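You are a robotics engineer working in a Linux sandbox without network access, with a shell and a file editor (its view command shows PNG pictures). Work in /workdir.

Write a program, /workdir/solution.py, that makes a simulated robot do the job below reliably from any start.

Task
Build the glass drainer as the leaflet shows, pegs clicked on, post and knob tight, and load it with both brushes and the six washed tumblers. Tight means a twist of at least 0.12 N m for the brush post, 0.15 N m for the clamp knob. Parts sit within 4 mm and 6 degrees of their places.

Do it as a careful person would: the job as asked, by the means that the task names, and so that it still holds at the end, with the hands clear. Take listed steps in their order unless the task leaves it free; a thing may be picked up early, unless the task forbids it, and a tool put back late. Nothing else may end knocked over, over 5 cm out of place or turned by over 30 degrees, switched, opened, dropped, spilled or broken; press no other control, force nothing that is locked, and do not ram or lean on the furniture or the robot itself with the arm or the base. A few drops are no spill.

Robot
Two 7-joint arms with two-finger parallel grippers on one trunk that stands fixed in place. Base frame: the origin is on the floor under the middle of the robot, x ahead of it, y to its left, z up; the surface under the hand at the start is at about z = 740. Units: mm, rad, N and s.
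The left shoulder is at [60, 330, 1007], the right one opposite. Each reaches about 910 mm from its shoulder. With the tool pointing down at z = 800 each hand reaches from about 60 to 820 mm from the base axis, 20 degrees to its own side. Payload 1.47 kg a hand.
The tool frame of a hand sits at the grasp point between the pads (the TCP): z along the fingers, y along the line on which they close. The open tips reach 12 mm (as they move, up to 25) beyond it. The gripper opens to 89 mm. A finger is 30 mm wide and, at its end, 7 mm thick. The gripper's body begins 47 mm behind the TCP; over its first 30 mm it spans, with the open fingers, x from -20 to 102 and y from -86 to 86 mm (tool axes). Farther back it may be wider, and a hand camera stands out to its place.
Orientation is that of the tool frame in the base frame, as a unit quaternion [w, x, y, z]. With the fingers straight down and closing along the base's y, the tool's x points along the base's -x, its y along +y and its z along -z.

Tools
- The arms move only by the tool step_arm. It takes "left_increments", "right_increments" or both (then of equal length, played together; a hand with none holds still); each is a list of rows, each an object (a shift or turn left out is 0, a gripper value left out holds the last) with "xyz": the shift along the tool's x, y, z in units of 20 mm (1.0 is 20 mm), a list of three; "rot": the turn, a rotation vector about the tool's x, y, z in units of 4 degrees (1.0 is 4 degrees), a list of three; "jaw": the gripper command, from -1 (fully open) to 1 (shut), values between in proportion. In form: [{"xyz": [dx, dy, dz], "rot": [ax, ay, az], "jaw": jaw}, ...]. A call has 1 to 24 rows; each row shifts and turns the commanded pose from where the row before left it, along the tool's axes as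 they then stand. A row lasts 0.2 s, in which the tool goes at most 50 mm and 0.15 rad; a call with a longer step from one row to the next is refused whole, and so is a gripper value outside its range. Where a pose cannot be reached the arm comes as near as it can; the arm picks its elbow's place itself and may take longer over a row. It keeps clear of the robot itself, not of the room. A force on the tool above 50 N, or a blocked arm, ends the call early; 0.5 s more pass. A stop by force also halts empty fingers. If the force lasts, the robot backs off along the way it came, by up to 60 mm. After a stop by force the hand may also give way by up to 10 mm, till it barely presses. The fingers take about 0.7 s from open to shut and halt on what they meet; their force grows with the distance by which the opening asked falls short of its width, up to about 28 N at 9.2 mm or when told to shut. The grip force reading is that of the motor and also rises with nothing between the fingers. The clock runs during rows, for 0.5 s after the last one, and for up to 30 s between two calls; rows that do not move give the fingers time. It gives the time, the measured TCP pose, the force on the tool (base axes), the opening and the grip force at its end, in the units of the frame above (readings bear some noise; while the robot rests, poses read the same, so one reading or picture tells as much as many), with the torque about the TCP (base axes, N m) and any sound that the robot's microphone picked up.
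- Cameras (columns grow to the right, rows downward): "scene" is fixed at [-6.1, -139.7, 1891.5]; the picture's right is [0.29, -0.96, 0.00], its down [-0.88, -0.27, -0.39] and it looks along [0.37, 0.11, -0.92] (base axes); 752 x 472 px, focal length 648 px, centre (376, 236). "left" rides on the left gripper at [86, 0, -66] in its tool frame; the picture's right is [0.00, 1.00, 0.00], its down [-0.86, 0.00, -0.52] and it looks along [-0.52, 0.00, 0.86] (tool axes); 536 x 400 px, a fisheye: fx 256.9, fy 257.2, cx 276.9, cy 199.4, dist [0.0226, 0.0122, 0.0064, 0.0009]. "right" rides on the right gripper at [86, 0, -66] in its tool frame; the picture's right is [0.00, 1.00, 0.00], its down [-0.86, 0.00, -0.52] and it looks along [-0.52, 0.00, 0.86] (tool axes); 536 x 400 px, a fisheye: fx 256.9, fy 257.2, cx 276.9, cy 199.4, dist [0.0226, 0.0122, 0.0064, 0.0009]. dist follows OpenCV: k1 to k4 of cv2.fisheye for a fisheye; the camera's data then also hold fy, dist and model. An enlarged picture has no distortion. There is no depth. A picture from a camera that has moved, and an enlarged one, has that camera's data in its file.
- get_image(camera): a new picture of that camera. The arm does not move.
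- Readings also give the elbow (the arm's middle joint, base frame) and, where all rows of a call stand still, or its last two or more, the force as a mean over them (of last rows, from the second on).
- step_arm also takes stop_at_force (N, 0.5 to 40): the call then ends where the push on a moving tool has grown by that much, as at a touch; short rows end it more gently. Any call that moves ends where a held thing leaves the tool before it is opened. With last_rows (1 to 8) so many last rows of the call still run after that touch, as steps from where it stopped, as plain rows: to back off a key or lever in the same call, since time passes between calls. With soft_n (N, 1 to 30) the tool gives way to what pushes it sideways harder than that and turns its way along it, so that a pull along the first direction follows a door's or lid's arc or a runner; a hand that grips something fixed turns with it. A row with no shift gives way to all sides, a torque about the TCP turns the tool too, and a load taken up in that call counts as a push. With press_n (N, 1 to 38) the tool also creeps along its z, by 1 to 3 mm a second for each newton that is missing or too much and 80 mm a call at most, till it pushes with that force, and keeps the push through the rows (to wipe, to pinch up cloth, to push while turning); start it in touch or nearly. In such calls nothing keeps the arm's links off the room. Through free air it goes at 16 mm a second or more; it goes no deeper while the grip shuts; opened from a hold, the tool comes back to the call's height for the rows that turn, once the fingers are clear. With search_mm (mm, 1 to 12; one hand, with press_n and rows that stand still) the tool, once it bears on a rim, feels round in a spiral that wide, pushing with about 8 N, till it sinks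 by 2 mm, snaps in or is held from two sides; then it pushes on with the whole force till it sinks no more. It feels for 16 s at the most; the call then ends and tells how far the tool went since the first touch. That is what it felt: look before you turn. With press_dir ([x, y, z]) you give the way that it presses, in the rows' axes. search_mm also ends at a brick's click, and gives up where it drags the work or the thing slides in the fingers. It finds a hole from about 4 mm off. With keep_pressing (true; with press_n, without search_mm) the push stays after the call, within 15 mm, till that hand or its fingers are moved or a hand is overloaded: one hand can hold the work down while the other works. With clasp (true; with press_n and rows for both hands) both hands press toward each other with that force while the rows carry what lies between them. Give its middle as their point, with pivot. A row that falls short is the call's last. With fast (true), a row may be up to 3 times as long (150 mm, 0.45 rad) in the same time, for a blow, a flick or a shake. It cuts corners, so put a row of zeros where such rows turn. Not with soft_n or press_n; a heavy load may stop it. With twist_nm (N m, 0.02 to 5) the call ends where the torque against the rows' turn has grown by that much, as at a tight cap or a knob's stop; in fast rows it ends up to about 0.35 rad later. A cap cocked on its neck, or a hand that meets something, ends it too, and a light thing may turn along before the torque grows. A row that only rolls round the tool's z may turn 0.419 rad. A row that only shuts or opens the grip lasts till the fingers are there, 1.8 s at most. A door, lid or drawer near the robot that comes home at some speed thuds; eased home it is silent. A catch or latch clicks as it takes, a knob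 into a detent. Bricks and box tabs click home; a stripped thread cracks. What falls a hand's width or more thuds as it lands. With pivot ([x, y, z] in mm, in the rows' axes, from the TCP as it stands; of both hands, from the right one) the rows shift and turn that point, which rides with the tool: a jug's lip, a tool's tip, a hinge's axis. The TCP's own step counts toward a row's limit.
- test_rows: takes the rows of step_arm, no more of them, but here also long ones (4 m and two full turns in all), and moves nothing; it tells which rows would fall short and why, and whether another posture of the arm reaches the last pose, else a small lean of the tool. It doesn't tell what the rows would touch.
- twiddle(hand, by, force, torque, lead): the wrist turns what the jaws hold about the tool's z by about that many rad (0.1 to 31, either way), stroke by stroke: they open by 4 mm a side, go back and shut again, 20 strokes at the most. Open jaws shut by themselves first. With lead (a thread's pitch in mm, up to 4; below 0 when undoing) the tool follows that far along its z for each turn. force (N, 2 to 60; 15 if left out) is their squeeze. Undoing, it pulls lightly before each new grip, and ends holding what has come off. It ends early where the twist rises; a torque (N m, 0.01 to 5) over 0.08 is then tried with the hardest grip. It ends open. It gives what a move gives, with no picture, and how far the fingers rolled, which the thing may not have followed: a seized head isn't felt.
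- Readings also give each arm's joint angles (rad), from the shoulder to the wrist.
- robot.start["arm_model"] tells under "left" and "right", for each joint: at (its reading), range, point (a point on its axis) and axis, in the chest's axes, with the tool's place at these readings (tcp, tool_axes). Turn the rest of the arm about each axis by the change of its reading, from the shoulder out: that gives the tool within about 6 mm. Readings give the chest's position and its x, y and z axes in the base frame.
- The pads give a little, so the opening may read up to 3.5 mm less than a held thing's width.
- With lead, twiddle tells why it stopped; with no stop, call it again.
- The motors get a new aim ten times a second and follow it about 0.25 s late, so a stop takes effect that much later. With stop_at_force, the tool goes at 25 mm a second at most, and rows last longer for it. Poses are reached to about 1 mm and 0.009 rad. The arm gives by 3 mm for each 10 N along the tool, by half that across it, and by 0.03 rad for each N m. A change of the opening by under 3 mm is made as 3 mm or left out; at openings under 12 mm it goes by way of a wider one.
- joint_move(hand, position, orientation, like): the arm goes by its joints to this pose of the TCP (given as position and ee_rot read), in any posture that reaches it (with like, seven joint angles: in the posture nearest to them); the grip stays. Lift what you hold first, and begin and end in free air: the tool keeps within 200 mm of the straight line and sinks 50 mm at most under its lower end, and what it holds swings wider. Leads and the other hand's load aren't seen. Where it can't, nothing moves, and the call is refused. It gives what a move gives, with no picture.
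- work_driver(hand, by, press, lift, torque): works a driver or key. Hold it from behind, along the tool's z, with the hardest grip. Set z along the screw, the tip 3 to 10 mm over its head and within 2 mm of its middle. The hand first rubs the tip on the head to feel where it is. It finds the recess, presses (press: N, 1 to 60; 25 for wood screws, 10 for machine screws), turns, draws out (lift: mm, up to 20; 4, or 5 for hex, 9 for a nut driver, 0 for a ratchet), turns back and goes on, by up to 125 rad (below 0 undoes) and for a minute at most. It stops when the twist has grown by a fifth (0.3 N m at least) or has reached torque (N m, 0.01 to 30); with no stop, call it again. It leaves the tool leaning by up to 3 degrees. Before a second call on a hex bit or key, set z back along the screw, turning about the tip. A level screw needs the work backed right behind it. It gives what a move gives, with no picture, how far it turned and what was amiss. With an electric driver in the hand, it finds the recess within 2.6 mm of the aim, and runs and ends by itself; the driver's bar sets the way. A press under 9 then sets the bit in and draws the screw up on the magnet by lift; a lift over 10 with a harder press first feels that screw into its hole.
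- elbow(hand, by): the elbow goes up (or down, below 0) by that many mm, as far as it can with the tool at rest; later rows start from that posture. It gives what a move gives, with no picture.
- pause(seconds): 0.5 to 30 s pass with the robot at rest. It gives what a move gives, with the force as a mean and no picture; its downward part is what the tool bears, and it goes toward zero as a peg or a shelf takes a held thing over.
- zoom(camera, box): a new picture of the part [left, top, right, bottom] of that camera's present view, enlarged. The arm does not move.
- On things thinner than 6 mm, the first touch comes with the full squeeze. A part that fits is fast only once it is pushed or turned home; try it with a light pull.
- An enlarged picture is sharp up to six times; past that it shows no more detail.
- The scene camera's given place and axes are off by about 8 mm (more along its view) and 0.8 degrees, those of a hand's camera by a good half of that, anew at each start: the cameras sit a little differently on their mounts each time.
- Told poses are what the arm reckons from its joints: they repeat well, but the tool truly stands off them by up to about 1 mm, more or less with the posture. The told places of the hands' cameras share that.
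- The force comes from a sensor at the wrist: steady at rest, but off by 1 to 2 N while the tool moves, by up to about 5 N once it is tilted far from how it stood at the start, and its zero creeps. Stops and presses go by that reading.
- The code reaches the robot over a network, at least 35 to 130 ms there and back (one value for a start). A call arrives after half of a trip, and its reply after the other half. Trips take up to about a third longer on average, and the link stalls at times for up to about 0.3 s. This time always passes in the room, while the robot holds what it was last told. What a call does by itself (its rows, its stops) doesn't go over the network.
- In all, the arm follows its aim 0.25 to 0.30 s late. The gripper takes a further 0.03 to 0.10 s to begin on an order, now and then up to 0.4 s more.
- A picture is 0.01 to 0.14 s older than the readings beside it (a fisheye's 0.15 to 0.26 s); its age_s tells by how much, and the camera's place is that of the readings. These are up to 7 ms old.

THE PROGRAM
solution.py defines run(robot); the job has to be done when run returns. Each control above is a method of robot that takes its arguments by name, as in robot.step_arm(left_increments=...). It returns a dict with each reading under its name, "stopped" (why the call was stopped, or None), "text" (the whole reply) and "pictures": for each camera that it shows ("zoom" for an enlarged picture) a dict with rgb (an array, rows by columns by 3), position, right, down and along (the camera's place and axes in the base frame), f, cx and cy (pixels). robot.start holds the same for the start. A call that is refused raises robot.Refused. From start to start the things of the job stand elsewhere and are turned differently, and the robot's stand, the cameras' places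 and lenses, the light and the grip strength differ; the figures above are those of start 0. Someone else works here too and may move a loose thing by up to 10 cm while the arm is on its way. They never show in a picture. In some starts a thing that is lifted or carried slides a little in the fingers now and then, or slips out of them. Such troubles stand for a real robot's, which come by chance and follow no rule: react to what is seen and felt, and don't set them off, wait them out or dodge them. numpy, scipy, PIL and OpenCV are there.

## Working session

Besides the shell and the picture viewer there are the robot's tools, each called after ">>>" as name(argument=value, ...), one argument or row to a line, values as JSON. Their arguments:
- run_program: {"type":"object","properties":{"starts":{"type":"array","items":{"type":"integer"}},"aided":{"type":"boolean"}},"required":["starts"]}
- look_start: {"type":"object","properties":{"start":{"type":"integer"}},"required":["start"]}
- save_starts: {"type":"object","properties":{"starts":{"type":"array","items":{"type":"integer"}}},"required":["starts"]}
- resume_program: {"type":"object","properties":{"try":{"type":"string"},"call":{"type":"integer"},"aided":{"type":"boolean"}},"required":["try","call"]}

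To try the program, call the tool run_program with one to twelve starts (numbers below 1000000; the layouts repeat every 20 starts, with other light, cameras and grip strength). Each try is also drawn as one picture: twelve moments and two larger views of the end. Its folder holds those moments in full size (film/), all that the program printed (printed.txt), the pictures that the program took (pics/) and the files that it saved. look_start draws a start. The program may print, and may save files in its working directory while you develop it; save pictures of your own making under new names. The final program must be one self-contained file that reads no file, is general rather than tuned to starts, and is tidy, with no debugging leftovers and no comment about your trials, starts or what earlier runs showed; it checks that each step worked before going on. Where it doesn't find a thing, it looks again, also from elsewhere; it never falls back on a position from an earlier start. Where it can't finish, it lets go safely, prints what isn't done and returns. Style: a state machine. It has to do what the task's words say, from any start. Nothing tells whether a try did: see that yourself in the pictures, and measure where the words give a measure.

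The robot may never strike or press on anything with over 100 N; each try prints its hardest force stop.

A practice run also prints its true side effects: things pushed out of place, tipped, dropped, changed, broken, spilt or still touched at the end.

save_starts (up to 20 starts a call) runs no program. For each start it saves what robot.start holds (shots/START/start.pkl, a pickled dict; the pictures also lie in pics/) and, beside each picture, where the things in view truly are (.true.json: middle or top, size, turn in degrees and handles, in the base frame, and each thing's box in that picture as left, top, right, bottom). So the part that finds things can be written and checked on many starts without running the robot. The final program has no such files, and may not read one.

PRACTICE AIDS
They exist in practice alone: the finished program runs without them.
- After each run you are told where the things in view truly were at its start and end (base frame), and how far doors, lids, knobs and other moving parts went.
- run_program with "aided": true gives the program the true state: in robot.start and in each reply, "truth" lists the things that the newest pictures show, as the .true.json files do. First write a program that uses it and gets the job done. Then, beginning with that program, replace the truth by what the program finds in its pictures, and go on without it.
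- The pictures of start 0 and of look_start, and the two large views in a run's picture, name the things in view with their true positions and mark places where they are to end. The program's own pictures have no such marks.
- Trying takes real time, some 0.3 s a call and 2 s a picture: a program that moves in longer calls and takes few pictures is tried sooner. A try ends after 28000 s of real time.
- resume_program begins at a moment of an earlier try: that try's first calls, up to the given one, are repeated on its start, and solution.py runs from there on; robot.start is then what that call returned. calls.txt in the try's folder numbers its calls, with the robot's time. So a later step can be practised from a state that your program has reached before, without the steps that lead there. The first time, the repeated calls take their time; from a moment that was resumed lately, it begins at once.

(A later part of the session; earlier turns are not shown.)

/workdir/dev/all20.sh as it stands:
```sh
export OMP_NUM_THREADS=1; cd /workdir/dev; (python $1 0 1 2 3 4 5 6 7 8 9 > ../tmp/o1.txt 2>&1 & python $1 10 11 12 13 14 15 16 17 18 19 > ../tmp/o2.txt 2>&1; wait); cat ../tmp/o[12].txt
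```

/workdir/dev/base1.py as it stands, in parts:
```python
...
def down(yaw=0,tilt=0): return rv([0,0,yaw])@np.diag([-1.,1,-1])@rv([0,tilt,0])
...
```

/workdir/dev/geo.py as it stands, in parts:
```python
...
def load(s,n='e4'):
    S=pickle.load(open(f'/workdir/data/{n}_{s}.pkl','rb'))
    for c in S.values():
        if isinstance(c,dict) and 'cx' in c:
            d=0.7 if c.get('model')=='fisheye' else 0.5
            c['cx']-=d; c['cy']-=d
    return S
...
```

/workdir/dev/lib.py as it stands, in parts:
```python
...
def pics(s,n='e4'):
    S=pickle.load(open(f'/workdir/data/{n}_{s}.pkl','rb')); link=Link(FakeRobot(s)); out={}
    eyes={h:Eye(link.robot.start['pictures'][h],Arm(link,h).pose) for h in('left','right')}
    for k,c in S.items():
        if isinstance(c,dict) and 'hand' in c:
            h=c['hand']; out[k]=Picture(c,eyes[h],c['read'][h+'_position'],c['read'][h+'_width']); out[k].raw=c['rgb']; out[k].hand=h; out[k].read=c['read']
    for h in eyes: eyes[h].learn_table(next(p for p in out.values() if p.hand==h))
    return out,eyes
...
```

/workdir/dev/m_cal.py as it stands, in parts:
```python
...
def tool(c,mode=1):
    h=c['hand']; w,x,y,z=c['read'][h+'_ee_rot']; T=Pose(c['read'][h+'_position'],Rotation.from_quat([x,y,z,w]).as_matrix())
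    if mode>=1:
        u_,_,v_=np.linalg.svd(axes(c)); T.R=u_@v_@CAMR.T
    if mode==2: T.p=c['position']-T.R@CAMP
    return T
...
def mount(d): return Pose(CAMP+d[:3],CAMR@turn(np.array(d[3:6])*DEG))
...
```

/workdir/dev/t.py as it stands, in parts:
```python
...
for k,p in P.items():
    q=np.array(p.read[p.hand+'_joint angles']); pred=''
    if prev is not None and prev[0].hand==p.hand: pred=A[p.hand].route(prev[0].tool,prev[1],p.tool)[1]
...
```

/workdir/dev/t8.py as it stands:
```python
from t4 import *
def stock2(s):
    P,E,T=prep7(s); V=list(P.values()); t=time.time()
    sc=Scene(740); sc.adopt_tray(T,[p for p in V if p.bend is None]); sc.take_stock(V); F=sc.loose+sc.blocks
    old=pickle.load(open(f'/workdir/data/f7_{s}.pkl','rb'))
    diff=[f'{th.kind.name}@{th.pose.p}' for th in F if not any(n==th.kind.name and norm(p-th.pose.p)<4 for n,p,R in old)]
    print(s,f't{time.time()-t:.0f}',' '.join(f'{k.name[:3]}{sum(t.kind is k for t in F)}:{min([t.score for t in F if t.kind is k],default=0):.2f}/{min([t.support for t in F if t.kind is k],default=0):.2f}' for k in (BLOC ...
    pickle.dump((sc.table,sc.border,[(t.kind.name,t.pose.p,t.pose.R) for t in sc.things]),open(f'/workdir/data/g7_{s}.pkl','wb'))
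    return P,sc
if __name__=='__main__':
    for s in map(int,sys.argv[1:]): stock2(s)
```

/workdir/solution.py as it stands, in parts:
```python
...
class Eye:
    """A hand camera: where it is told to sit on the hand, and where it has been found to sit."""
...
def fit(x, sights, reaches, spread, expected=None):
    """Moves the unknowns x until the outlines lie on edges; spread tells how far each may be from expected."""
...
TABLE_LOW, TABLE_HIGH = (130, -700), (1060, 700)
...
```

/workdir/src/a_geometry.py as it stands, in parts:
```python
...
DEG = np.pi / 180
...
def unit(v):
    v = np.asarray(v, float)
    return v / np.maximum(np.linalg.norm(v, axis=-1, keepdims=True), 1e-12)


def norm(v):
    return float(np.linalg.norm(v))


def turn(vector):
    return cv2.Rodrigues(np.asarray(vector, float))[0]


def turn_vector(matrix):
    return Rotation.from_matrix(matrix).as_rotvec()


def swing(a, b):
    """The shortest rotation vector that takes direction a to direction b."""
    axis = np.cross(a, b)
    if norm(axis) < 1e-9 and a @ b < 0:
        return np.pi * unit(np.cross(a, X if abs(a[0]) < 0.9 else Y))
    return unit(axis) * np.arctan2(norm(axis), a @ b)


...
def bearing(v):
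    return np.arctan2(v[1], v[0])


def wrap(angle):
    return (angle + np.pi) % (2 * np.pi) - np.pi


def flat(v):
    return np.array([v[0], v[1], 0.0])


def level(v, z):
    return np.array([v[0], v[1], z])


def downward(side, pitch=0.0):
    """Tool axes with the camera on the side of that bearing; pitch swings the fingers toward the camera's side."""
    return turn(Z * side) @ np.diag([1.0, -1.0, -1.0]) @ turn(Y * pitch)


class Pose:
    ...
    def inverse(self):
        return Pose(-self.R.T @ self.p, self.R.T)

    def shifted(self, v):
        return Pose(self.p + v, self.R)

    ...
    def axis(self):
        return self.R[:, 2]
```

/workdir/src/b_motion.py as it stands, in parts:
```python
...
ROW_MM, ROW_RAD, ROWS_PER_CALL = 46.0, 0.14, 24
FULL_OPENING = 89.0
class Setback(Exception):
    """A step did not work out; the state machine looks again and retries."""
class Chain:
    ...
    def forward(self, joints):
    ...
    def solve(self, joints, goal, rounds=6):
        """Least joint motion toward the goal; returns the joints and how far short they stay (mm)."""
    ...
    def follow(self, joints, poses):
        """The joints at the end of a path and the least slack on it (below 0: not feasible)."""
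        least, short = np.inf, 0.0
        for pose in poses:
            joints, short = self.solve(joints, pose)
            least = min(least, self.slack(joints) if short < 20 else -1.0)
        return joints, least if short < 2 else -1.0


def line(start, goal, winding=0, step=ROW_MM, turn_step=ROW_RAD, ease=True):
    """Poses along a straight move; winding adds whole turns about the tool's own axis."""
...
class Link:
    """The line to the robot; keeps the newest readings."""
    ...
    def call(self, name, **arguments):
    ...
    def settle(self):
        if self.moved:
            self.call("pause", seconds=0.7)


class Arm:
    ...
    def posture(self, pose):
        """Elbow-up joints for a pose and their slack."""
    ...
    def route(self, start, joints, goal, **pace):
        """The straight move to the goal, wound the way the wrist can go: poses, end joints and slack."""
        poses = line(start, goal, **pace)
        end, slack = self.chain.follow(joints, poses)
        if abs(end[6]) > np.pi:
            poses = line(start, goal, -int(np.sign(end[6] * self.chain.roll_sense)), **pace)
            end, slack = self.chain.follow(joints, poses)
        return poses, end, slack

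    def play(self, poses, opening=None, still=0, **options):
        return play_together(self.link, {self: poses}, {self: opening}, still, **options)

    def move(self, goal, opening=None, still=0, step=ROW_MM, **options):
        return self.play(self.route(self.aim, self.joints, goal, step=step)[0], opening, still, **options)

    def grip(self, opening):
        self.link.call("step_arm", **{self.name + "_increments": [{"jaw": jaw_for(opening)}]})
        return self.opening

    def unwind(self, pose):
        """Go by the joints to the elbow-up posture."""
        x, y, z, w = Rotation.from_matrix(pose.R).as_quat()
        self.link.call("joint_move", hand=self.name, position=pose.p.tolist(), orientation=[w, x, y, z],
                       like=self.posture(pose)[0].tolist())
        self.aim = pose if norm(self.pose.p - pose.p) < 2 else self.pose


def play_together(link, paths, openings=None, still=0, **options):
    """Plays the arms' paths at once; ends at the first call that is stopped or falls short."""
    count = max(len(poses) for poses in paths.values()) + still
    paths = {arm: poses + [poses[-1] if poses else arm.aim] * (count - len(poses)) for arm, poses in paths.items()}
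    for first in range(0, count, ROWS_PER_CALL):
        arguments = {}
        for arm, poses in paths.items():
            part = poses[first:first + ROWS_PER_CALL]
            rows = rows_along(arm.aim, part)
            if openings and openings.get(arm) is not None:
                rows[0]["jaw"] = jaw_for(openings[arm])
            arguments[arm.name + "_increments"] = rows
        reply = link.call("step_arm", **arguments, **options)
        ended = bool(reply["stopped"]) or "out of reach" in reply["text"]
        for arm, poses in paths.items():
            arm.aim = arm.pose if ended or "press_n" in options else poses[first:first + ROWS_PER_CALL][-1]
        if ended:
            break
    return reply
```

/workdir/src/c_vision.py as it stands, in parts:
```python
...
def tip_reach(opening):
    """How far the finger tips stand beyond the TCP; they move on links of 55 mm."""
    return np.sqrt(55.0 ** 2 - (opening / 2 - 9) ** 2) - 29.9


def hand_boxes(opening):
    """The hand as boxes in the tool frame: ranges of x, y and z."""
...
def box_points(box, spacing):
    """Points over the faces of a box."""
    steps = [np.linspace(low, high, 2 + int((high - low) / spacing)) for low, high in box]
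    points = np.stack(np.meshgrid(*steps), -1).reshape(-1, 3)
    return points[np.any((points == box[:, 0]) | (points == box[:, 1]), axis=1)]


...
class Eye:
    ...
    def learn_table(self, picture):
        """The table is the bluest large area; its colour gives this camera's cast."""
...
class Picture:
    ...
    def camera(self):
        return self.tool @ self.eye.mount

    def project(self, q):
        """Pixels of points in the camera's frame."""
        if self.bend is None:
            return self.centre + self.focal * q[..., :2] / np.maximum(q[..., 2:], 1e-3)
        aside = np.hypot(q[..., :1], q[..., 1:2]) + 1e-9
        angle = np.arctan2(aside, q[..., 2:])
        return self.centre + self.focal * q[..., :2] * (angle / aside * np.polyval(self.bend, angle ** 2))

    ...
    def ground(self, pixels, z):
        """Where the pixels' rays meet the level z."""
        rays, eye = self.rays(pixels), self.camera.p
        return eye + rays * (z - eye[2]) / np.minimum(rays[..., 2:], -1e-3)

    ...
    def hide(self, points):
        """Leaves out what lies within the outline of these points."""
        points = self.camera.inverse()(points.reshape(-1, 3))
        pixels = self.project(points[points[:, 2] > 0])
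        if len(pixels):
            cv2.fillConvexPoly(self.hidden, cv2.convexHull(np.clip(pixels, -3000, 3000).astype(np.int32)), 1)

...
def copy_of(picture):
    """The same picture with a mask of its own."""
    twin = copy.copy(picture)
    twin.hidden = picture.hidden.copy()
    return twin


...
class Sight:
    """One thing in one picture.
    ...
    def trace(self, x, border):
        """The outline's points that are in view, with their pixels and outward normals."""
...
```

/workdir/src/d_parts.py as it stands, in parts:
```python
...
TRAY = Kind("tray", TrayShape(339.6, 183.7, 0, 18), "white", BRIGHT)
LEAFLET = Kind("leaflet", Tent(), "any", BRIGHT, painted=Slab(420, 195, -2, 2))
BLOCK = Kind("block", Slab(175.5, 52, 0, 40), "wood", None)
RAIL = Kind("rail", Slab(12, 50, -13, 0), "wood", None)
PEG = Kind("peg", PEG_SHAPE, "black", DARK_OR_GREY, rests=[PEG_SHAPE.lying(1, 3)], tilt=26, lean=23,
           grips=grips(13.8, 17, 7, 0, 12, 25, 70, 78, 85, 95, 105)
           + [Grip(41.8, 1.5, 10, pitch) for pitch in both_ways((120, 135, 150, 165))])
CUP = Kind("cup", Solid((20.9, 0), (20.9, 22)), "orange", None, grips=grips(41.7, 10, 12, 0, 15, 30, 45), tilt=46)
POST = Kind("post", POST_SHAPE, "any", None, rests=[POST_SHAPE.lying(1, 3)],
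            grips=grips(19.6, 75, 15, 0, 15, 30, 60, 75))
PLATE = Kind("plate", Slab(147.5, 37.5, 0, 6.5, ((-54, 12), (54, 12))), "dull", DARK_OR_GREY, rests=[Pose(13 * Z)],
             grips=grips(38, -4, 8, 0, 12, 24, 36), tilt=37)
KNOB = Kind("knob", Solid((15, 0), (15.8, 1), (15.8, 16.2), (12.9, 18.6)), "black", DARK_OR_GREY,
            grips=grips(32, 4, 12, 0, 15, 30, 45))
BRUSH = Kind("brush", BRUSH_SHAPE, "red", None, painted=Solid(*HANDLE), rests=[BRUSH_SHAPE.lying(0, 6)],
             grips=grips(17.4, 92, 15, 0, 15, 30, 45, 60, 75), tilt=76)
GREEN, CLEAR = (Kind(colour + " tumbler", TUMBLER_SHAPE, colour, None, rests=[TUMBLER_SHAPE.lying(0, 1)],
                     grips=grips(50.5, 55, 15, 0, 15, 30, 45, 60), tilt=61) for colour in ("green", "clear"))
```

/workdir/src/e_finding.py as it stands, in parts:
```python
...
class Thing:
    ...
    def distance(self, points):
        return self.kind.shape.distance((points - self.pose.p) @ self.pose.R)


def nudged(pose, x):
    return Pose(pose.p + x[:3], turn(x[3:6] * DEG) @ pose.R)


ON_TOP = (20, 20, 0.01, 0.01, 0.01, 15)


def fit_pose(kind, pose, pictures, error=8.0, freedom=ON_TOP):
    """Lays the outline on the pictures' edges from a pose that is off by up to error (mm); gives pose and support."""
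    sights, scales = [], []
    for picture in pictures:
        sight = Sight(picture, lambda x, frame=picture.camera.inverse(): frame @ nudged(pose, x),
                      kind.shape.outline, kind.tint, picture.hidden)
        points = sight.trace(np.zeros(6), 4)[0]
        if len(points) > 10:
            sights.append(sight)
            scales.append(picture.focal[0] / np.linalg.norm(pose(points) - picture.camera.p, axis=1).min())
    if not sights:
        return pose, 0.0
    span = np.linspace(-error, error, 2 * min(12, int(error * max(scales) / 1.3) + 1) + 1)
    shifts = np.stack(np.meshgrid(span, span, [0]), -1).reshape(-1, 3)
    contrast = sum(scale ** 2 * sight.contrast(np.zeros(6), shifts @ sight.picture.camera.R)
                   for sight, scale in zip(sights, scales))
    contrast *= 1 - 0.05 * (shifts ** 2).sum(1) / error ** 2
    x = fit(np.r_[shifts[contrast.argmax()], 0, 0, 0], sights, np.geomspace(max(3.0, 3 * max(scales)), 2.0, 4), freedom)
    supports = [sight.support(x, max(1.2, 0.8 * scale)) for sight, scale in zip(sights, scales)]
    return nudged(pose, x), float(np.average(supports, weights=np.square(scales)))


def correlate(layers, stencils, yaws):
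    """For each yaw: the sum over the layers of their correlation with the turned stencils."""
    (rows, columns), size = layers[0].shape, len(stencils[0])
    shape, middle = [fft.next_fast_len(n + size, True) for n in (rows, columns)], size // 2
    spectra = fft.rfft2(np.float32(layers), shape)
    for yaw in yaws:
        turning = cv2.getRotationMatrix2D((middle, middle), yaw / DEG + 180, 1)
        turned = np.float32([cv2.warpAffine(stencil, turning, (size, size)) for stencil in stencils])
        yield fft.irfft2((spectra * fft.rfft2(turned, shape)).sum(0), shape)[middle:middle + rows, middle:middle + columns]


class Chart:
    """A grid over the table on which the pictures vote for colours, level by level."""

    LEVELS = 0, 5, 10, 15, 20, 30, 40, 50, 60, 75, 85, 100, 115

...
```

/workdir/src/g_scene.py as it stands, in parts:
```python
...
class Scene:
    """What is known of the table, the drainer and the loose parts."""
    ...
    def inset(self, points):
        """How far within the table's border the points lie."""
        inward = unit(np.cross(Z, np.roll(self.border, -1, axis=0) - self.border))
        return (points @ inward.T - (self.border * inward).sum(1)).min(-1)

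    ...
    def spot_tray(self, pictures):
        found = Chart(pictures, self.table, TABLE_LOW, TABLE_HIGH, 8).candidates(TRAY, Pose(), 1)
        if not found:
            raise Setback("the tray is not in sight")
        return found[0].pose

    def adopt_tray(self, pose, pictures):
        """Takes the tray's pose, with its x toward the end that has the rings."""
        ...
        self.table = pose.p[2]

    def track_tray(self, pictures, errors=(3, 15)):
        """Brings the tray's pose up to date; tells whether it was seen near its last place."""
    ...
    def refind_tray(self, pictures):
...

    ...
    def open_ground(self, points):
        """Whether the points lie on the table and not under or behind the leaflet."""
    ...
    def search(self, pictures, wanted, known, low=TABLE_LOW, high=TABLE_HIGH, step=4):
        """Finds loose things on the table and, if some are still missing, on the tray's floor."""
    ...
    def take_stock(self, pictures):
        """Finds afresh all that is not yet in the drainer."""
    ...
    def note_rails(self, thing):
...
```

View /workdir/tmp/a.png

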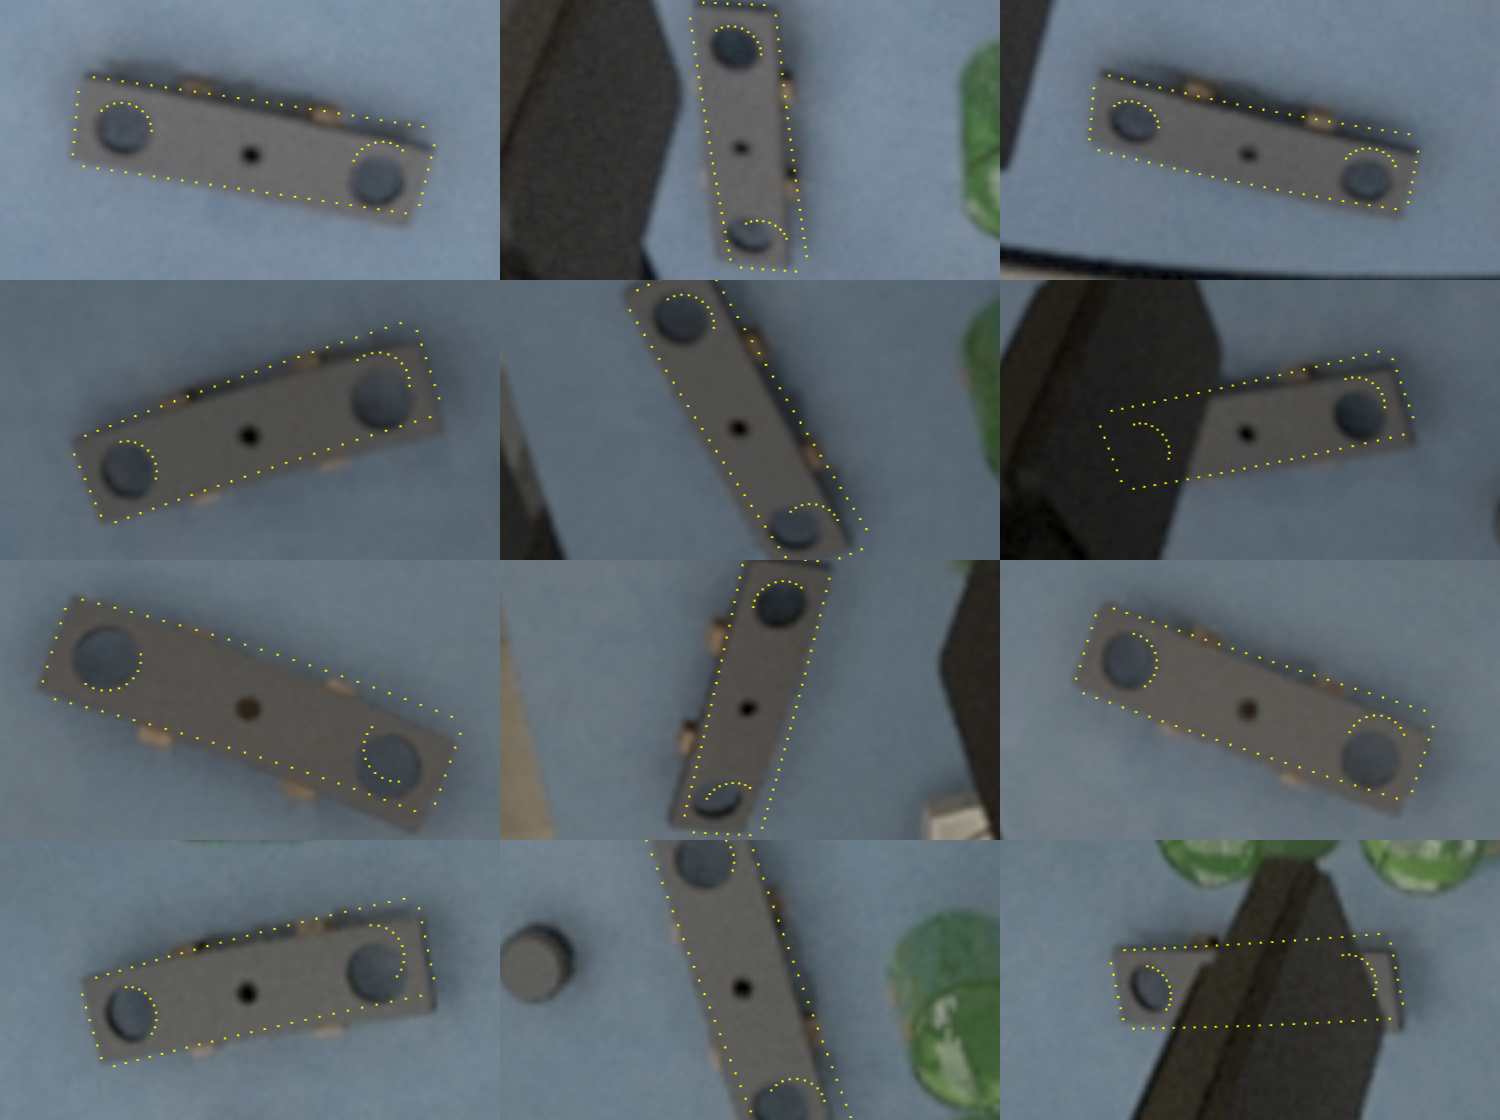

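```bash
cd /workdir && python - <<'E'
import sys; sys.path.insert(0,'/workdir/dev'); from ed import *
s=open('src/e_finding.py').read()
a=s.index('def nudged'); b=s.index('def correlate')
s=s[:a]+'''ON_TOP = (20, 20, 0.01, 0.01, 0.01, 15)


def fit_pose(kind, pose, pictures, error=8.0, freedom=ON_TOP, frame=None):
    """Lays the outline on the pictures' edges, from a pose that is off by up to error (mm); gives pose and support.

    The thing is shifted along the frame's first two axes and turned about the third. The freedom tells how far it may
    go along and about each of the three (mm, degrees).
    """
    frame = frame or Pose(pose(kind.shape.length / 2 * Z))
    local = frame.inverse() @ pose

    def nudged(x):
        return frame @ Pose(x[:3], turn(x[3:] * DEG)) @ local

    sights, scales = [], []
    for picture in pictures:
        outline = kind.shape.outline(pose.inverse()(picture.camera.p))
        sight = Sight(picture, lambda x, camera=picture.camera.inverse(): camera @ nudged(x),
                      lambda eye, outline=outline: outline, kind.tint, picture.hidden)
        points = sight.trace(np.zeros(6), 4)[0]
        if len(points) > 10:
            sights.append(sight)
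            scales.append(picture.focal[0] / np.linalg.norm(pose(points) - picture.camera.p, axis=1).min())
    if not sights:
        return pose, 0.0
    span = np.linspace(-error, error, 2 * min(12, int(error * max(scales) / 1.3) + 1) + 1)
    shifts = np.stack(np.meshgrid(span, span, [0]), -1).reshape(-1, 3)
    lever = np.hypot(*local(kind.shape.skin).T[:2]).max()
    symmetric = isinstance(kind.shape, Solid) and abs(local.axis[2]) > 0.99
    angles = np.zeros(1) if symmetric else np.linspace(-error, error, len(span) // 2 | 1) / lever / DEG
    contrast = np.array([sum(scale ** 2 * sight.contrast(np.r_[np.zeros(5), angle], shifts @ frame.R.T @ sight.picture.camera.R)
                             for sight, scale in zip(sights, scales)) for angle in angles])
    contrast *= 1 - 0.05 * ((shifts ** 2).sum(1) + (angles[:, None] * DEG * lever) ** 2) / error ** 2
    angle, shift = np.unravel_index(contrast.argmax(), contrast.shape)
    x = fit(np.r_[shifts[shift], 0, 0, angles[angle]], sights, np.geomspace(max(3.0, 3 * max(scales)), 2.0, 4), freedom)
    supports = [sight.support(x, max(1.2, 0.8 * scale)) for sight, scale in zip(sights, scales)]
    return nudged(x), float(np.average(supports, weights=np.square(scales)))


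'''+s[b:]
open('src/e_finding.py','w').write(s)
sub('b','''        """The joints at the end of a path and the least slack on it (below 0: not feasible)."""
        least, short = np.inf, 0.0
        for pose in poses:
            joints, short = self.solve(joints, pose)
            least = min(least, self.slack(joints) if short < 20 else -1.0)
        return joints, least if short < 2 else -1.0''','''        """The joints along a path and the least slack on it (below 0: not feasible)."""
        track, least = [], np.inf
        for pose in poses:
            joints, short = self.solve(joints, pose)
            track.append(joints)
            least = min(least, self.slack(joints) if short < 2 else -1.0)
        return track, least

    def spheres(self, joints):
        """Upper arm, forearm and wrist as centres and radii."""
        shoulder, _, elbow, _, wrist, _, flange = self.forward(joints)[1]
        centres = np.vstack([np.linspace(shoulder, elbow, 4), np.linspace(elbow, wrist, 7)[1:], (wrist + flange) / 2])
        return centres, np.r_[np.full(9, 60.0), 72, 55]''')
sub('b','''        """The straight move to the goal, wound the way the wrist can go: poses, end joints and slack."""
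        poses = line(start, goal, **pace)
        end, slack = self.chain.follow(joints, poses)
        if abs(end[6]) > np.pi:
            poses = line(start, goal, -int(np.sign(end[6] * self.chain.roll_sense)), **pace)
            end, slack = self.chain.follow(joints, poses)
        return poses, end, slack''','''        """The straight move to the goal, wound the way the wrist can go: poses, joints and slack."""
        poses = line(start, goal, **pace)
        track, slack = self.chain.follow(joints, poses)
        if abs(track[-1][6]) > np.pi:
            poses = line(start, goal, -int(np.sign(track[-1][6] * self.chain.roll_sense)), **pace)
            track, slack = self.chain.follow(joints, poses)
        return poses, track, slack''')
sub('b','''    def move(self, goal, opening=None, still=0, step=ROW_MM, **options):
        return self.play(self.route(self.aim, self.joints, goal, step=step)[0], opening, still, **options)
''','''    def go(self, poses, opening=None):
        """Plays a path through free air."""
        reply = self.play(poses, opening)
        if ended_early(reply):
            raise Setback(f"the {self.name} arm did not get there: {reply['stopped'] or 'out of reach'}")

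    def move(self, goal, opening=None, step=ROW_MM):
        self.go(line(self.aim, goal, step=step), opening)

    def feel_along(self, shift, force=4.0, step=3.0):
        """Goes slowly until it meets something; returns how much of the way is left."""
        goal = self.aim.shifted(shift)
        self.play(line(self.aim, goal, step=step, ease=False), stop_at_force=force)
        return (goal.p - self.pose.p) @ unit(shift)

    def press_down(self, force, **options):
        return self.play([], still=8, press_n=force, press_dir=(self.aim.R.T @ -Z).tolist(), **options)
''')
sub('b','''        ended = bool(reply["stopped"]) or "out of reach" in reply["text"]
''','''        ended = ended_early(reply)
''')
sub('b','''def play_together(''','''def ended_early(reply):
    return bool(reply["stopped"]) or "out of reach" in reply["text"]


def play_together(''')
E
cat > src/h_hand.py <<'E'


# --------------------------------------------------------------------------- hands

IN_GRIP = (6, 6, 0.5, 0.7, 0.7, 6)
THREAD_LEAD = 1.25


@lru_cache(maxsize=None)
def hand_points(opening):
    """Points over the hand and the margin that each is given; the finger ends are known best."""
    boxes = hand_boxes(opening)
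    parts = [box_points(box, 10 if box[2, 1] > 0 else 15) for box in boxes]
    return np.vstack(parts), np.concatenate([np.full(len(part), 0.0 if box[2, 1] > 0 else 4.0)
                                             for part, box in zip(parts, boxes)])


class Hand(Arm):
    """An arm with its camera and its load: a Thing whose pose is in the tool frame."""

    def __init__(self, link, name):
        super().__init__(link, name)
        data = link.robot.start["pictures"][name]
        self.eye = Eye(data, self.pose)
        self.lens = Picture(data, self.eye, self.pose.p, self.opening)
        self.load, self.load_width = None, 0.0
        self.home = Pose([330, 500 * self.side, 1060], downward(30 * DEG * self.side))

    def snap(self, box=None):
        self.link.settle()
        if box is None:
            data = self.link.call("get_image", camera=self.name)["pictures"][self.name]
        else:
            data = self.link.call("zoom", camera=self.name, box=[int(edge) for edge in box])["pictures"]["zoom"]
        picture = Picture(data, self.eye, self.pose.p, self.opening)
        self.aim = picture.tool
        return picture

    def close_up(self, points):
        """An enlarged picture of these points, which are given in the tool frame."""
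        pixels = self.lens.project(self.eye.mount.inverse()(points))
        half = min(np.ptp(pixels, axis=0).max() / 2 + 25, 150)
        middle = np.clip((pixels.min(0) + pixels.max(0)) / 2, half, self.lens.size - half)
        return self.snap(np.r_[middle - half, middle + half])

    @property
    def holds(self):
        return self.load is not None and abs(self.opening - self.load_width) < 4

    @property
    def carried(self):
        return Thing(self.load.kind, self.aim @ self.load.pose)

    def look_at_load(self):
        """Measures how the load lies between the fingers now; it may have slid or swung."""
        picture, kind = self.close_up(self.load.skin), self.load.kind
        pads = picture.tool @ Pose((tip_reach(self.opening) - 10) * Z, np.array([X, Z, -Y]).T)
        for error in (3, 9, 18):
            pose, support = fit_pose(kind, picture.tool @ self.load.pose, [picture], error, IN_GRIP, pads)
            if support > 0.55:
                self.load.pose = picture.tool.inverse() @ pose
                return True
        return False

    def twist(self, angle, torque):
        """Screws on by up to that angle; tells whether the torque was reached."""
        reply = self.link.call("twiddle", hand=self.name, by=angle, torque=torque, lead=THREAD_LEAD, force=20)
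        self.aim = self.pose
        return "rose to the torque" in reply["text"]


# --------------------------------------------------------------------------- planning

NEVER = np.inf
HOVER, TRAVEL_GAP = 25.0, 18.0
SPREAD, LET_GO = 22.0, 14.0


def lean_of(pose):
    return np.arccos(np.clip(-pose.axis[2], -1, 1))


def cheapest(options):
    return min(options, key=lambda option: option[0], default=(NEVER, None))


class Take:
    """A way for one hand to take one thing."""

    def __init__(self, hand, thing, grip, pose, cost):
        self.hand, self.thing, self.grip, self.cost = hand, thing, grip, cost
        self.held = pose.inverse() @ thing.pose
        self.opening = grip.width + SPREAD

    @property
    def pose(self):
        return self.thing.pose @ self.held.inverse()


class Goal:
    """Where the tool lets go of its load: in a slot or, with none, on the table."""

    def __init__(self, pose, held, slot=None):
        self.part, self.slot = pose @ held, slot
        self.approach = HOVER + (slot.depth if slot else 0)

    def pose(self, held):
        return self.part @ held.inverse()


def rise_over(thing, pose):
    """How far a hand at this pose has to rise to have its finger tips over the thing."""
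    return thing.skin[:, 2].max() + HOVER - pose(25 * Z)[2] + 15 * np.sin(lean_of(pose))


class Planner:
    """Chooses hands, grips, places and paths that are in reach and keep clear of everything."""

    def __init__(self, scene, hands):
        self.scene, self.hands, self.spoilt = scene, hands, []
        self.things, self.robot = [], {}

    def refresh(self):
        self.things = self.scene.things
        for hand, other in zip(self.hands, self.hands[::-1]):
            centres, radii = other.chain.spheres(other.posture(other.home)[0])
            bases = [level(arm.shoulder, z) for arm in self.hands for z in (780, 860, 940)]
            self.robot[hand] = np.vstack([centres, other.home(-70 * Z), bases]), np.r_[radii, 115, np.full(6, 75)]

    def gaps(self, hand, points, margins):
        """The room between some spheres and the table, the robot and each thing."""
        low, high = points.min(0), points.max(0)
        centres, radii = self.robot[hand]
        near = np.linalg.norm(np.clip(centres, low, high) - centres, axis=1) < radii + margins.max() + 30
        gaps = [(points[:, 2] - margins).min() - self.scene.table,
                (np.linalg.norm(points - centres[near, None], axis=2) - radii[near, None] - margins).min(initial=NEVER)]
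        for thing in self.things:
            near = norm(np.clip(thing.pose.p, low, high) - thing.pose.p) < thing.kind.shape.reach + margins.max() + 30
            gaps.append((thing.distance(points) - margins).min() if near else NEVER)
        return np.array(gaps)

    def arm_gaps(self, hand, joints):
        centres, radii = hand.chain.spheres(joints)
        return self.gaps(hand, centres[4:], radii[4:])

    def rate(self, hand, pose, opening, rise):
        """The cost of having the hand at this pose and of going straight up from it."""
        if norm(pose(-200 * Z) - hand.shoulder) > 790:
            return NEVER
        points, margins = hand_points(round(opening))
        gaps = self.gaps(hand, pose(points), margins)
        if gaps.min() < 1.2:
            return NEVER
        joints, slack = hand.posture(pose)
        if slack > 0.1:
            slack = min(slack, hand.chain.follow(joints, [pose.shifted(rise * Z)])[1])
        if slack < 0.1:
            return NEVER
        gaps = np.min([gaps, self.arm_gaps(hand, joints), self.gaps(hand, pose(points) + rise / 2 * Z, margins)], axis=0)
        if gaps.min() < 1.2:
            return NEVER
        spoilt = sum(who is hand and norm(bad.p - pose.p) < 80 and norm(turn_vector(bad.R.T @ pose.R)) < 0.5
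                     for who, bad in self.spoilt)
        return ((np.maximum(22 - gaps, 0) ** 2).sum() / 12 + 80 * max(0.55 - slack, 0) + 2 * abs(joints[6])
                + 4 * abs(joints[4]) + 0.4 * lean_of(pose) / DEG + 60 * spoilt)

    def grasp(self, thing, grip, spin):
        """The tool's pose for a grip, drawn back so that the finger tips stay off the ground."""
        pose = thing.pose @ spin @ grip.pose
        if lean_of(pose) > 63 * DEG or abs(pose.R[2, 1]) > 0.3:
            return None
        lowest = min(pose(hand_points(round(width))[0][hand_points(round(width))[1] == 0])[:, 2].min()
                     for width in (grip.width, grip.width + SPREAD))
        back = max(0, self.scene.ground(thing.middle) + 2 - lowest) / -pose.axis[2]
        return pose.shifted(-back * pose.axis) if back < grip.bite - 1 else None

    def takes(self, thing, most=NEVER):
        """The best way for each hand and grip to take the thing; most limits the grips' pitch."""
        takes = []
        for hand in self.hands:
            for grip in thing.kind.grips:
                poses = [self.grasp(thing, grip, spin) for spin in thing.kind.spins if abs(grip.pitch) <= most]
                cost, pose = cheapest((self.rate(hand, pose, grip.width + SPREAD, rise_over(thing, pose)), pose)
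                                      for pose in poses if pose)
                if cost < NEVER:
                    takes.append(Take(hand, thing, grip, pose, cost + 0.02 * norm(pose.p - hand.shoulder)))
        return sorted(takes, key=lambda take: take.cost)

    def into_slot(self, hand, held, width, slot):
        """The cost and goal of fitting a part that is held like this."""
        poses = [self.scene.seat(slot) @ spin @ held.inverse() for spin in slot.kind.spins]
        cost, pose = cheapest((self.rate(hand, pose, width + LET_GO, slot.depth + HOVER), pose)
                              for pose in poses if lean_of(pose) < slot.kind.tilt + 2.5 * DEG)
        return cost, pose and Goal(pose, held, slot)

    def finish_costs(self, slot):
        """What it costs each hand to fit a part that it finds standing."""
        plain = [grip for grip in slot.kind.grips if 0 <= grip.pitch <= min(slot.kind.tilt, 31 * DEG)]
        return {hand: min(self.into_slot(hand, grip.pose.inverse(), grip.width, slot)[0] for grip in plain)
                for hand in self.hands}

    def free_spots(self, thing, room, onward):
        """Places on the table with that much room, best first; onward gives each hand's cost of going on from one."""
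        cells = Chart([], self.scene.table, TABLE_LOW, TABLE_HIGH, 35).cells.reshape(-1, 3)
        cells = cells[self.scene.open_ground(cells) & (self.scene.inset(cells) > room + 15)]
        free = np.min([other.distance(cells + z * Z) for other in self.things if other is not thing for z in (10, 30)], axis=0)
        costs = np.min([cost + 0.4 * np.maximum(np.linalg.norm((cells - hand.shoulder)[:, :2], axis=1) - 560, 0)
                        for hand, cost in onward.items()], axis=0)
        costs += 0.02 * np.linalg.norm(cells - thing.pose.p, axis=1) + 0.4 * np.maximum(room + 55 - free, 0)
        return [(costs[i], cells[i]) for i in np.argsort(costs) if free[i] > room + 20 and costs[i] < NEVER]

    def onto_table(self, hand, thing, held, width, finish, standing):
        """The cost and goal of setting a part down, standing or lying, where it is better to be had."""
        kind, pitch = thing.kind, np.arctan2(held.axis[0], -held.axis[2])
        tip = np.clip(pitch, -kind.lean, kind.lean) if standing else np.sign(pitch) * np.arccos(kind.rests[-1].axis[2])
        if abs(pitch - tip) > 70 * DEG or not standing and kind.rests[-1].axis[2] > 0.9:
            return NEVER, None
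        skin = downward(0, pitch - tip) @ held(kind.shape.skin).T
        middle = (skin.min(1) + skin.max(1)) / 2
        offset, room = -level(middle, skin[2].min()), np.hypot(*(skin.T - middle).T[:2]).max()
        onward = {other: cost + 12 * (other is not hand) for other, cost in finish.items()}
        options = []
        for cost, spot in self.free_spots(thing, room, onward)[:90]:
            if len(options) == 4 or cost > cheapest(options)[0]:
                break
            poses = [Pose(spot + turn(side * Z) @ offset, downward(side, pitch - tip)) for side in np.arange(0, 360, 20) * DEG]
            here, pose = cheapest((self.rate(hand, pose, width + SPREAD, 2 * HOVER), pose) for pose in poses)
            if here < NEVER:
                options.append((cost + here, Goal(pose, held)))
        return cheapest(options)

    def plan(self, slot):
        """The take and the goal that bring a part into the slot, or else nearer to it."""
        self.refresh()
        things = [thing for thing in self.scene.loose if thing.kind is slot.kind]
        things.sort(key=lambda thing: min(norm(thing.pose.p - hand.shoulder) for hand in self.hands) - 1000 * thing.upright)
        for thing in things:
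            takes, best = self.takes(thing), (NEVER, None, None)
            for take in takes:
                if take.cost < best[0] and abs(take.grip.pitch) <= slot.kind.tilt:
                    cost, goal = self.into_slot(take.hand, take.held, take.grip.width, slot)
                    best = cheapest([best, (take.cost + cost, take, goal)])
            finish = self.finish_costs(slot) if best[0] > 160 else None
            for standing, extra in ((True, 60), (False, 200)) if finish else ():
                for take in takes[:6]:
                    if take.cost + extra < best[0]:
                        cost, goal = self.onto_table(take.hand, thing, take.held, take.grip.width, finish, standing)
                        best = cheapest([best, (take.cost + cost + extra, take, goal)])
            if best[0] < NEVER:
                return best[1:]
        raise Setback(f"no {slot.kind.name} is to be had")

    def new_goal(self, hand, slot, fit):
        """Where to go with the load as it is held now; fit tells whether it may go into the slot."""
        self.refresh()
        held, width = hand.load.pose, hand.load_width
        goal = self.into_slot(hand, held, width, slot)[1] if fit else None
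        for standing in (True, False):
            goal = goal or self.onto_table(hand, hand.carried, held, width, self.finish_costs(slot), standing)[1]
        if not goal:
            raise Setback(f"there is no place for the {slot.kind.name}")
        return goal

    def viewpoint(self, hand, target, distance, side, pitch=0.0):
        """A pose that looks at the target, swung toward the shoulder as far as the reach needs."""
        self.refresh()
        R = downward(side, pitch)
        away = -R @ (hand.eye.told.R @ [0, -0.14, 0.99] * distance + hand.eye.told.p)
        for angle in range(0, 50, 10):
            swung = turn(angle * DEG * unit(np.cross(Z, hand.shoulder - target)))
            pose = Pose(target + swung @ away, swung @ R)
            if self.rate(hand, pose, FULL_OPENING, 0) < 45:
                return pose
        return None

    def path(self, hand, goal, opening):
        """The lowest way to the goal that keeps the hand, its load and the arm clear: up, across and down."""
        self.refresh()
        points, margins = hand_points(round(opening))
        if hand.load:
            points, margins = np.vstack([points, hand.load.skin]), np.r_[margins, np.zeros(len(hand.load.skin))]
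        between = (hand.aim.p + goal.p) / 2
        inner = Pose(level(hand.shoulder + 430 * unit(flat(between - hand.shoulder)), 0), downward(bearing(goal.R[:, 1]) + np.pi / 2))
        for rise in (40, 65, 90, 115, 140, 165, 195, 230, 285):
            for stops in ((hand.aim, goal), (hand.aim, inner, goal)):
                stops = [pose.shifted(max(0, self.scene.table + rise - pose(points)[:, 2].min()) * Z) for pose in stops]
                poses = self.tour(hand, stops, goal, points, margins)
                if poses:
                    return poses
        raise Setback(f"there is no way for the {hand.name} hand")

    def tour(self, hand, stops, goal, points, margins):
        """The poses through the stops, or None; only the climb to the first and the descent from the last may be tight."""
        poses, joints, across = [], hand.joints, []
        for leg, (start, end) in enumerate(zip([hand.aim] + stops, stops + [goal])):
            if norm(end.p - start.p) > 0.1 or norm(end.R - start.R) > 1e-3:
                route, track, slack = hand.route(start, joints, end, step=36 if hand.load else ROW_MM)
                if slack < min(0.05, hand.chain.slack(hand.joints) - 0.02):
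                    return None
                across += zip([start] + route, route, track) if 0 < leg < len(stops) else []
                poses, joints = poses + route + [end], track[-1]
        for before, after, joints in across:
            gaps = [self.gaps(hand, cloud, margins) for cloud in (before(points), (before(points) + after(points)) / 2)]
            if min(np.min(gaps), self.arm_gaps(hand, joints).min() + 6) < TRAVEL_GAP:
                return None
        return poses or [goal]
E
cat > src/j_job.py <<'E'


# --------------------------------------------------------------------------- the job

SURVEY_VIEWS = ((350, 290, 1080, 0, 3), (480, 220, 1080, 0, 35), (700, 380, 1070, 20, 32), (430, 500, 1060, 80, 20))
TRAY_VIEWS = ((80, 0), (-80, 10))
WIDE_BOX = (120, 20, 434, 334)
TORQUES = {POST: 0.2, KNOB: 0.22}
TABLE_HEIGHT = 740.0
MOST_SETBACKS, MOST_TAKES = 25, 70


class Job:
    """A state machine: each state is a method that returns the next state, or raises Setback."""

    def __init__(self, robot):
        self.link = Link(robot)
        self.hands = [Hand(self.link, name) for name in ("left", "right")]
        self.scene = Scene(TABLE_HEIGHT)
        self.planner = Planner(self.scene, self.hands)
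        self.hand, self.slot, self.take, self.goal = self.hands[0], None, None, None
        self.setbacks = self.takes = self.surveys = self.misses = 0

    def run(self):
        state = self.survey
        while state:
            try:
                state = state()
            except Setback as setback:
                print(f"setback in {state.__name__}: {setback}")
                self.setbacks += 1
                state = None if state == self.finish else self.recover if self.setbacks < MOST_SETBACKS else self.finish
        missing = Counter(slot.kind.name for slot in self.scene.slots if not slot.filled)
        print("not done: " + ", ".join(f"{count} x {name}" for name, count in missing.items()) if missing else "done")

    # ---- moves that several states use

    def travel(self, hand, goal, opening=None):
        try:
            hand.go(self.planner.path(hand, goal, max(opening or 0, hand.opening)), opening)
        except Setback:
            if not hand.load or hand.holds:
                self.planner.spoilt.append((hand, goal))
            raise

    def park(self, hand):
        if norm(hand.aim.p - hand.home.p) > 5:
            self.travel(hand, hand.home)
        if np.abs(hand.joints - hand.posture(hand.home)[0]).max() > 0.4:
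            hand.unwind(hand.home)

    def views(self, hand, target, distance):
        """Pictures of the target, from one side after another."""
        side = bearing(hand.aim.R[:, 0])
        for more in (0, 100, -100, 180):
            pose = self.planner.viewpoint(hand, target, distance, side + more * DEG, 10 * DEG)
            if pose:
                self.travel(hand, pose, FULL_OPENING)
                yield hand.snap()

    def look_round(self):
        """Pictures of the whole table by both hands, from somewhat other places each time."""
        pictures, aside = [], 30 * np.sin(2.0 * self.surveys)
        self.surveys += 1
        for hand in self.hands:
            self.park(hand)
        for x, y, z, side, pitch in SURVEY_VIEWS:
            paths = {hand: line(hand.aim, Pose([x, hand.side * (y + aside), z], downward(hand.side * side * DEG, pitch * DEG)))
                     for hand in self.hands}
            play_together(self.link, paths, dict.fromkeys(self.hands, FULL_OPENING))
            pictures += [hand.snap() for hand in self.hands]
        play_together(self.link, {hand: line(hand.aim, hand.home) for hand in self.hands})
        return pictures

    def calibrate(self, pictures):
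        """Finds how the cameras sit and where the tray is; returns the close pictures of it."""
        for hand in self.hands:
            hand.eye.learn_table([picture for picture in pictures if picture.eye is hand.eye][1])
        rough, close, trays = self.scene.spot_tray([copy_of(picture) for picture in pictures]), [], []
        for hand in self.hands:
            own = []
            for side, pitch in TRAY_VIEWS:
                self.travel(hand, self.planner.viewpoint(hand, rough.p, 400, hand.side * side * DEG, pitch * DEG) or hand.aim)
                own.append(hand.snap(WIDE_BOX))
            self.park(hand)
            tray, support = calibrate(own, rough)
            if support < 0.7:
                raise Setback(f"the {hand.name} camera does not make out the tray and the fingers")
            close, trays = close + own, trays + [tray]
        self.scene.adopt_tray(Pose((trays[0].p + trays[1].p) / 2, trays[0].R), close)
        return close

    def sees_in_place(self, slot, picture):
        """Whether the picture shows the part in its slot."""
        scene = self.scene
        if not scene.track_tray([copy_of(picture)]):
            return False
        seat = scene.seat(slot)
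        pose, support = fit_pose(slot.kind, seat, [picture], 4)
        askew = abs(wrap(bearing(pose.R[:, 0]) - bearing(seat.R[:, 0]))) if slot.kind is PLATE else 0
        return support > 0.35 and norm(pose.p - seat.p) < 3.5 and askew < 3.5 * DEG

    # ---- states

    def survey(self):
        pictures = self.look_round()
        if self.scene.tray:
            self.scene.refind_tray(pictures)
        else:
            pictures += self.calibrate(pictures)
        self.scene.take_stock(pictures)
        wanted = sum(not slot.filled for slot in self.scene.slots)
        if len(self.scene.loose) < wanted and self.misses < 2:
            self.misses += 1
            return self.survey
        self.misses = 0
        return self.choose

    def choose(self):
        self.slot = next((slot for slot in self.scene.slots if not slot.filled), None)
        self.takes += 1
        if not self.slot or self.takes > MOST_TAKES:
            return self.finish
        self.take, self.goal = self.planner.plan(self.slot)
        if self.take.hand is not self.hand or abs(self.hand.joints[2]) > 0.7:
            self.park(self.hand)
        self.hand = self.take.hand
        return self.approach

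    def approach(self):
        """Hovers over the part and looks whether it is still there."""
        hand, take, thing = self.hand, self.take, self.take.thing
        self.travel(hand, take.pose.shifted(rise_over(thing, take.pose) * Z), take.opening)
        pose, support = fit_pose(thing.kind, thing.pose, [hand.snap()], 6)
        if support < 0.45:
            return self.relocate
        thing.pose = pose
        self.scene.note_rails(thing)
        return self.pick

    def pick(self):
        hand, take, thing = self.hand, self.take, self.take.thing
        rise = rise_over(thing, take.pose)
        hand.move(take.pose.shifted((rise - HOVER / 2) * Z))
        touched = hand.feel_along((HOVER / 2 - rise) * Z, step=5) > 2.5
        if touched or abs(hand.grip(0) - take.grip.width) > 3.5:
            print(f"missed the {thing.kind.name}")
            hand.grip(take.opening)
            hand.move(hand.aim.shifted(rise * Z))
            return self.relocate
        self.scene.loose.remove(thing)
        hand.load, hand.load_width = Thing(thing.kind, hand.pose.inverse() @ thing.pose), hand.opening
        return self.carry

    def relocate(self):
        """Looks for a part that is not where it was, in the neighbourhood first."""
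        scene, thing = self.scene, self.take.thing
        print(f"looking for the {thing.kind.name} again")
        scene.loose = [other for other in scene.loose if other is not thing]
        for picture, _ in zip(self.views(self.hand, thing.middle, 300), range(2)):
            found = scene.search([picture], {thing.kind: 1}, scene.loose + scene.fitted + scene.blocks,
                                 thing.pose.p - 160, thing.pose.p + 160, 3)
            if found and found[0].support > 0.45:
                scene.loose += found
                return self.choose
        return self.survey

    def carry(self):
        """Brings the load over its goal and measures there how it lies in the fingers."""
        hand, goal = self.hand, self.goal
        self.travel(hand, goal.pose(hand.load.pose).shifted(goal.approach * Z))
        before = hand.load.pose
        hand.look_at_load()
        if not hand.holds:
            raise Setback(f"the {hand.load.kind.name} has slipped out")
        askew = hand.load.kind in TORQUES and norm(flat(hand.load.middle)) > 1.5
        if goal.slot and askew or norm(swing(before.axis, hand.load.pose.axis)) > 2.5 * DEG:
            self.goal = self.planner.new_goal(hand, self.slot, goal.slot and not askew)
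            return self.carry
        return self.insert if goal.slot else self.set_down

    def set_down(self):
        hand, kind = self.hand, self.hand.load.kind
        pose = self.goal.pose(hand.load.pose)
        hand.move(pose.shifted(8 * Z))
        if hand.feel_along(-10 * Z, force=3) > 7 or not hand.holds:
            raise Setback(f"the {kind.name} did not reach the table")
        part = hand.pose @ hand.load.pose
        rest = kind.rests[0 if part.axis[2] > 0.8 else -1]
        side = bearing(part.R[:, 0] if kind is PLATE else part.axis)
        thing = Thing(kind, Pose(level(part.p, self.scene.table), turn(side * Z)) @ rest)
        self.let_go(hand.load_width + SPREAD, thing)
        self.scene.loose.append(thing)
        return self.choose

    def let_go(self, opening, thing):
        hand = self.hand
        hand.grip(opening)
        hand.load = None
        hand.move(hand.aim.shifted(rise_over(thing, hand.aim) * Z), step=25)

    def insert(self):
        """Lines the load up with its slot as the camera sees it now, and lowers it in."""
        hand, slot, scene = self.hand, self.slot, self.scene
        picture, before = hand.snap(), scene.seat(slot)
        picture.hide(hand.carried.skin)
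        if not scene.track_tray([picture]):
            raise Setback("the tray is not where it was")
        self.goal.part = scene.seat(slot) @ before.inverse() @ self.goal.part
        seated = self.goal.pose(hand.load.pose)
        hand.move(seated.shifted((slot.depth + 5) * Z), step=15)
        gap = hand.feel_along(-(slot.depth + 9) * Z) - 4
        if gap > slot.catch:
            hand.press_down(8, search_mm=4)
            gap = hand.pose.p[2] - seated.p[2]
        if gap > slot.catch or not hand.holds:
            raise Setback(f"the {slot.kind.name} did not go in")
        return self.click if slot.kind is PEG else self.tighten if slot.kind in TORQUES else self.release

    def click(self):
        for options in ({}, {"search_mm": 4}):
            if "snap" in self.hand.press_down(30, **options)["text"]:
                return self.release
        raise Setback("the peg did not click")

    def tighten(self):
        hand, kind = self.hand, self.slot.kind
        for _ in range(4):
            if hand.twist(20, TORQUES[kind]) and hand.twist(1, TORQUES[kind]):
                return self.release
        hand.grip(0)
        raise Setback(f"the {kind.name} does not get tight")

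    def release(self):
        hand, slot = self.hand, self.slot
        self.let_go(hand.load_width + LET_GO, Thing(slot.kind, self.scene.seat(slot)))
        slot.filled = True
        return self.check

    def check(self):
        hand, slot = self.hand, self.slot
        if any(self.sees_in_place(slot, picture) for picture in self.views(hand, self.scene.seat(slot).p, 300)):
            print(f"{slot.kind.name} is in place")
            return self.choose
        slot.filled = False
        raise Setback(f"the {slot.kind.name} is not seen in its place")

    def recover(self):
        """Sets down what is still held, frees the hand and has another look at everything."""
        hand = self.hand
        hand.aim = hand.pose
        if hand.holds:
            hand.feel_along(12 * Z, force=6)
            self.goal = self.planner.new_goal(hand, self.slot, False)
            return self.carry
        if hand.load:
            hand.grip(hand.load_width + LET_GO)
            hand.load = None
        return self.survey

    def finish(self):
        for hand in self.hands:
            self.park(hand)


def run(robot):
    Job(robot).run()
E
cat > dev/fake.py <<'E'
from lib import *
import time,types
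KINDS={k.name:k for k in (TRAY,LEAFLET,BLOCK,RAIL,PEG,CUP,POST,PLATE,KNOB,BRUSH,GREEN,CLEAR)}
class Kin(FakeRobot):
    def __init__(s,n):
        super().__init__(n); s.r=dict(s.start); l=Link(s); s.A={h:Arm(l,h) for h in('left','right')}; s.aim={h:s.A[h].pose for h in s.A}; s.q={h:s.A[h].joints for h in s.A}; s.rows=0; s.slack=9
    def out(s,text=''):
        for h in s.A:
            x,y,z,w=Rotation.from_matrix(s.aim[h].R).as_quat(); s.r.update({h+'_position':s.aim[h].p,h+'_ee_rot':[w,x,y,z],h+'_joint angles':s.q[h]})
        return dict(s.r,stopped=None,text=text)
    def step_arm(s,**k):
        for h in s.A:
            for row in k.get(h+'_increments',[]):
                s.aim[h]=s.aim[h]@Pose(np.array(row.get('xyz',[0,0,0]))*20,turn(np.array(row.get('rot',[0,0,0]))*4*DEG)); s.rows+=1
                s.q[h],short=s.A[h].chain.solve(s.q[h],s.aim[h]); s.slack=min(s.slack,s.A[h].chain.slack(s.q[h]))
                if 'jaw' in row: s.r[h+'_width']=(1-row['jaw'])/2*89
        return s.out()
    def joint_move(s,hand,position,orientation,like):
        w,x,y,z=orientation; s.aim[hand]=Pose(position,Rotation.from_quat([x,y,z,w]).as_matrix()); s.q[hand]=np.array(like); return s.out()
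def load_scene(sc,n):
    sc.table,sc.border,T=pickle.load(open(f'/workdir/data/g7_{n}.pkl','rb')); T=[Thing(KINDS[k],Pose(p,R)) for k,p,R in T]
    sc.tray,sc.leaflet=T[:2]; sc.blocks=[t for t in T if t.kind is BLOCK]; sc.rails=[t for t in T if t.kind is RAIL]; sc.loose=[t for t in T[2:] if t.kind not in (BLOCK,RAIL)]
def dry(n,verbose=False):
    rb=Kin(n); J=Job(rb); sc=J.scene; t0=time.time()
    for h in J.hands: J.park(h)
    load_scene(sc,n); log=[]; worst=(0,'')
    for i in range(50):
        try:
            rb.slack=9
            if J.choose()==J.finish: break
            h,take,goal=J.hand,J.take,J.goal; th=take.thing; gp=goal.pose(take.held)
            tag=f"{th.kind.name[:3]}{h.name[0].upper()}{take.grip.pitch/DEG:.0f}"+('' if goal.slot else '^' if goal.part.axis[2]>0.8 else '_')
            c2=J.planner.rate(h,gp,take.grip.width+LET_GO,25); log.append(tag.replace('R0','R').replace('L0','L'))
            worst=max(worst,(round(take.cost),tag+' take'),(round(c2),tag+' put'))
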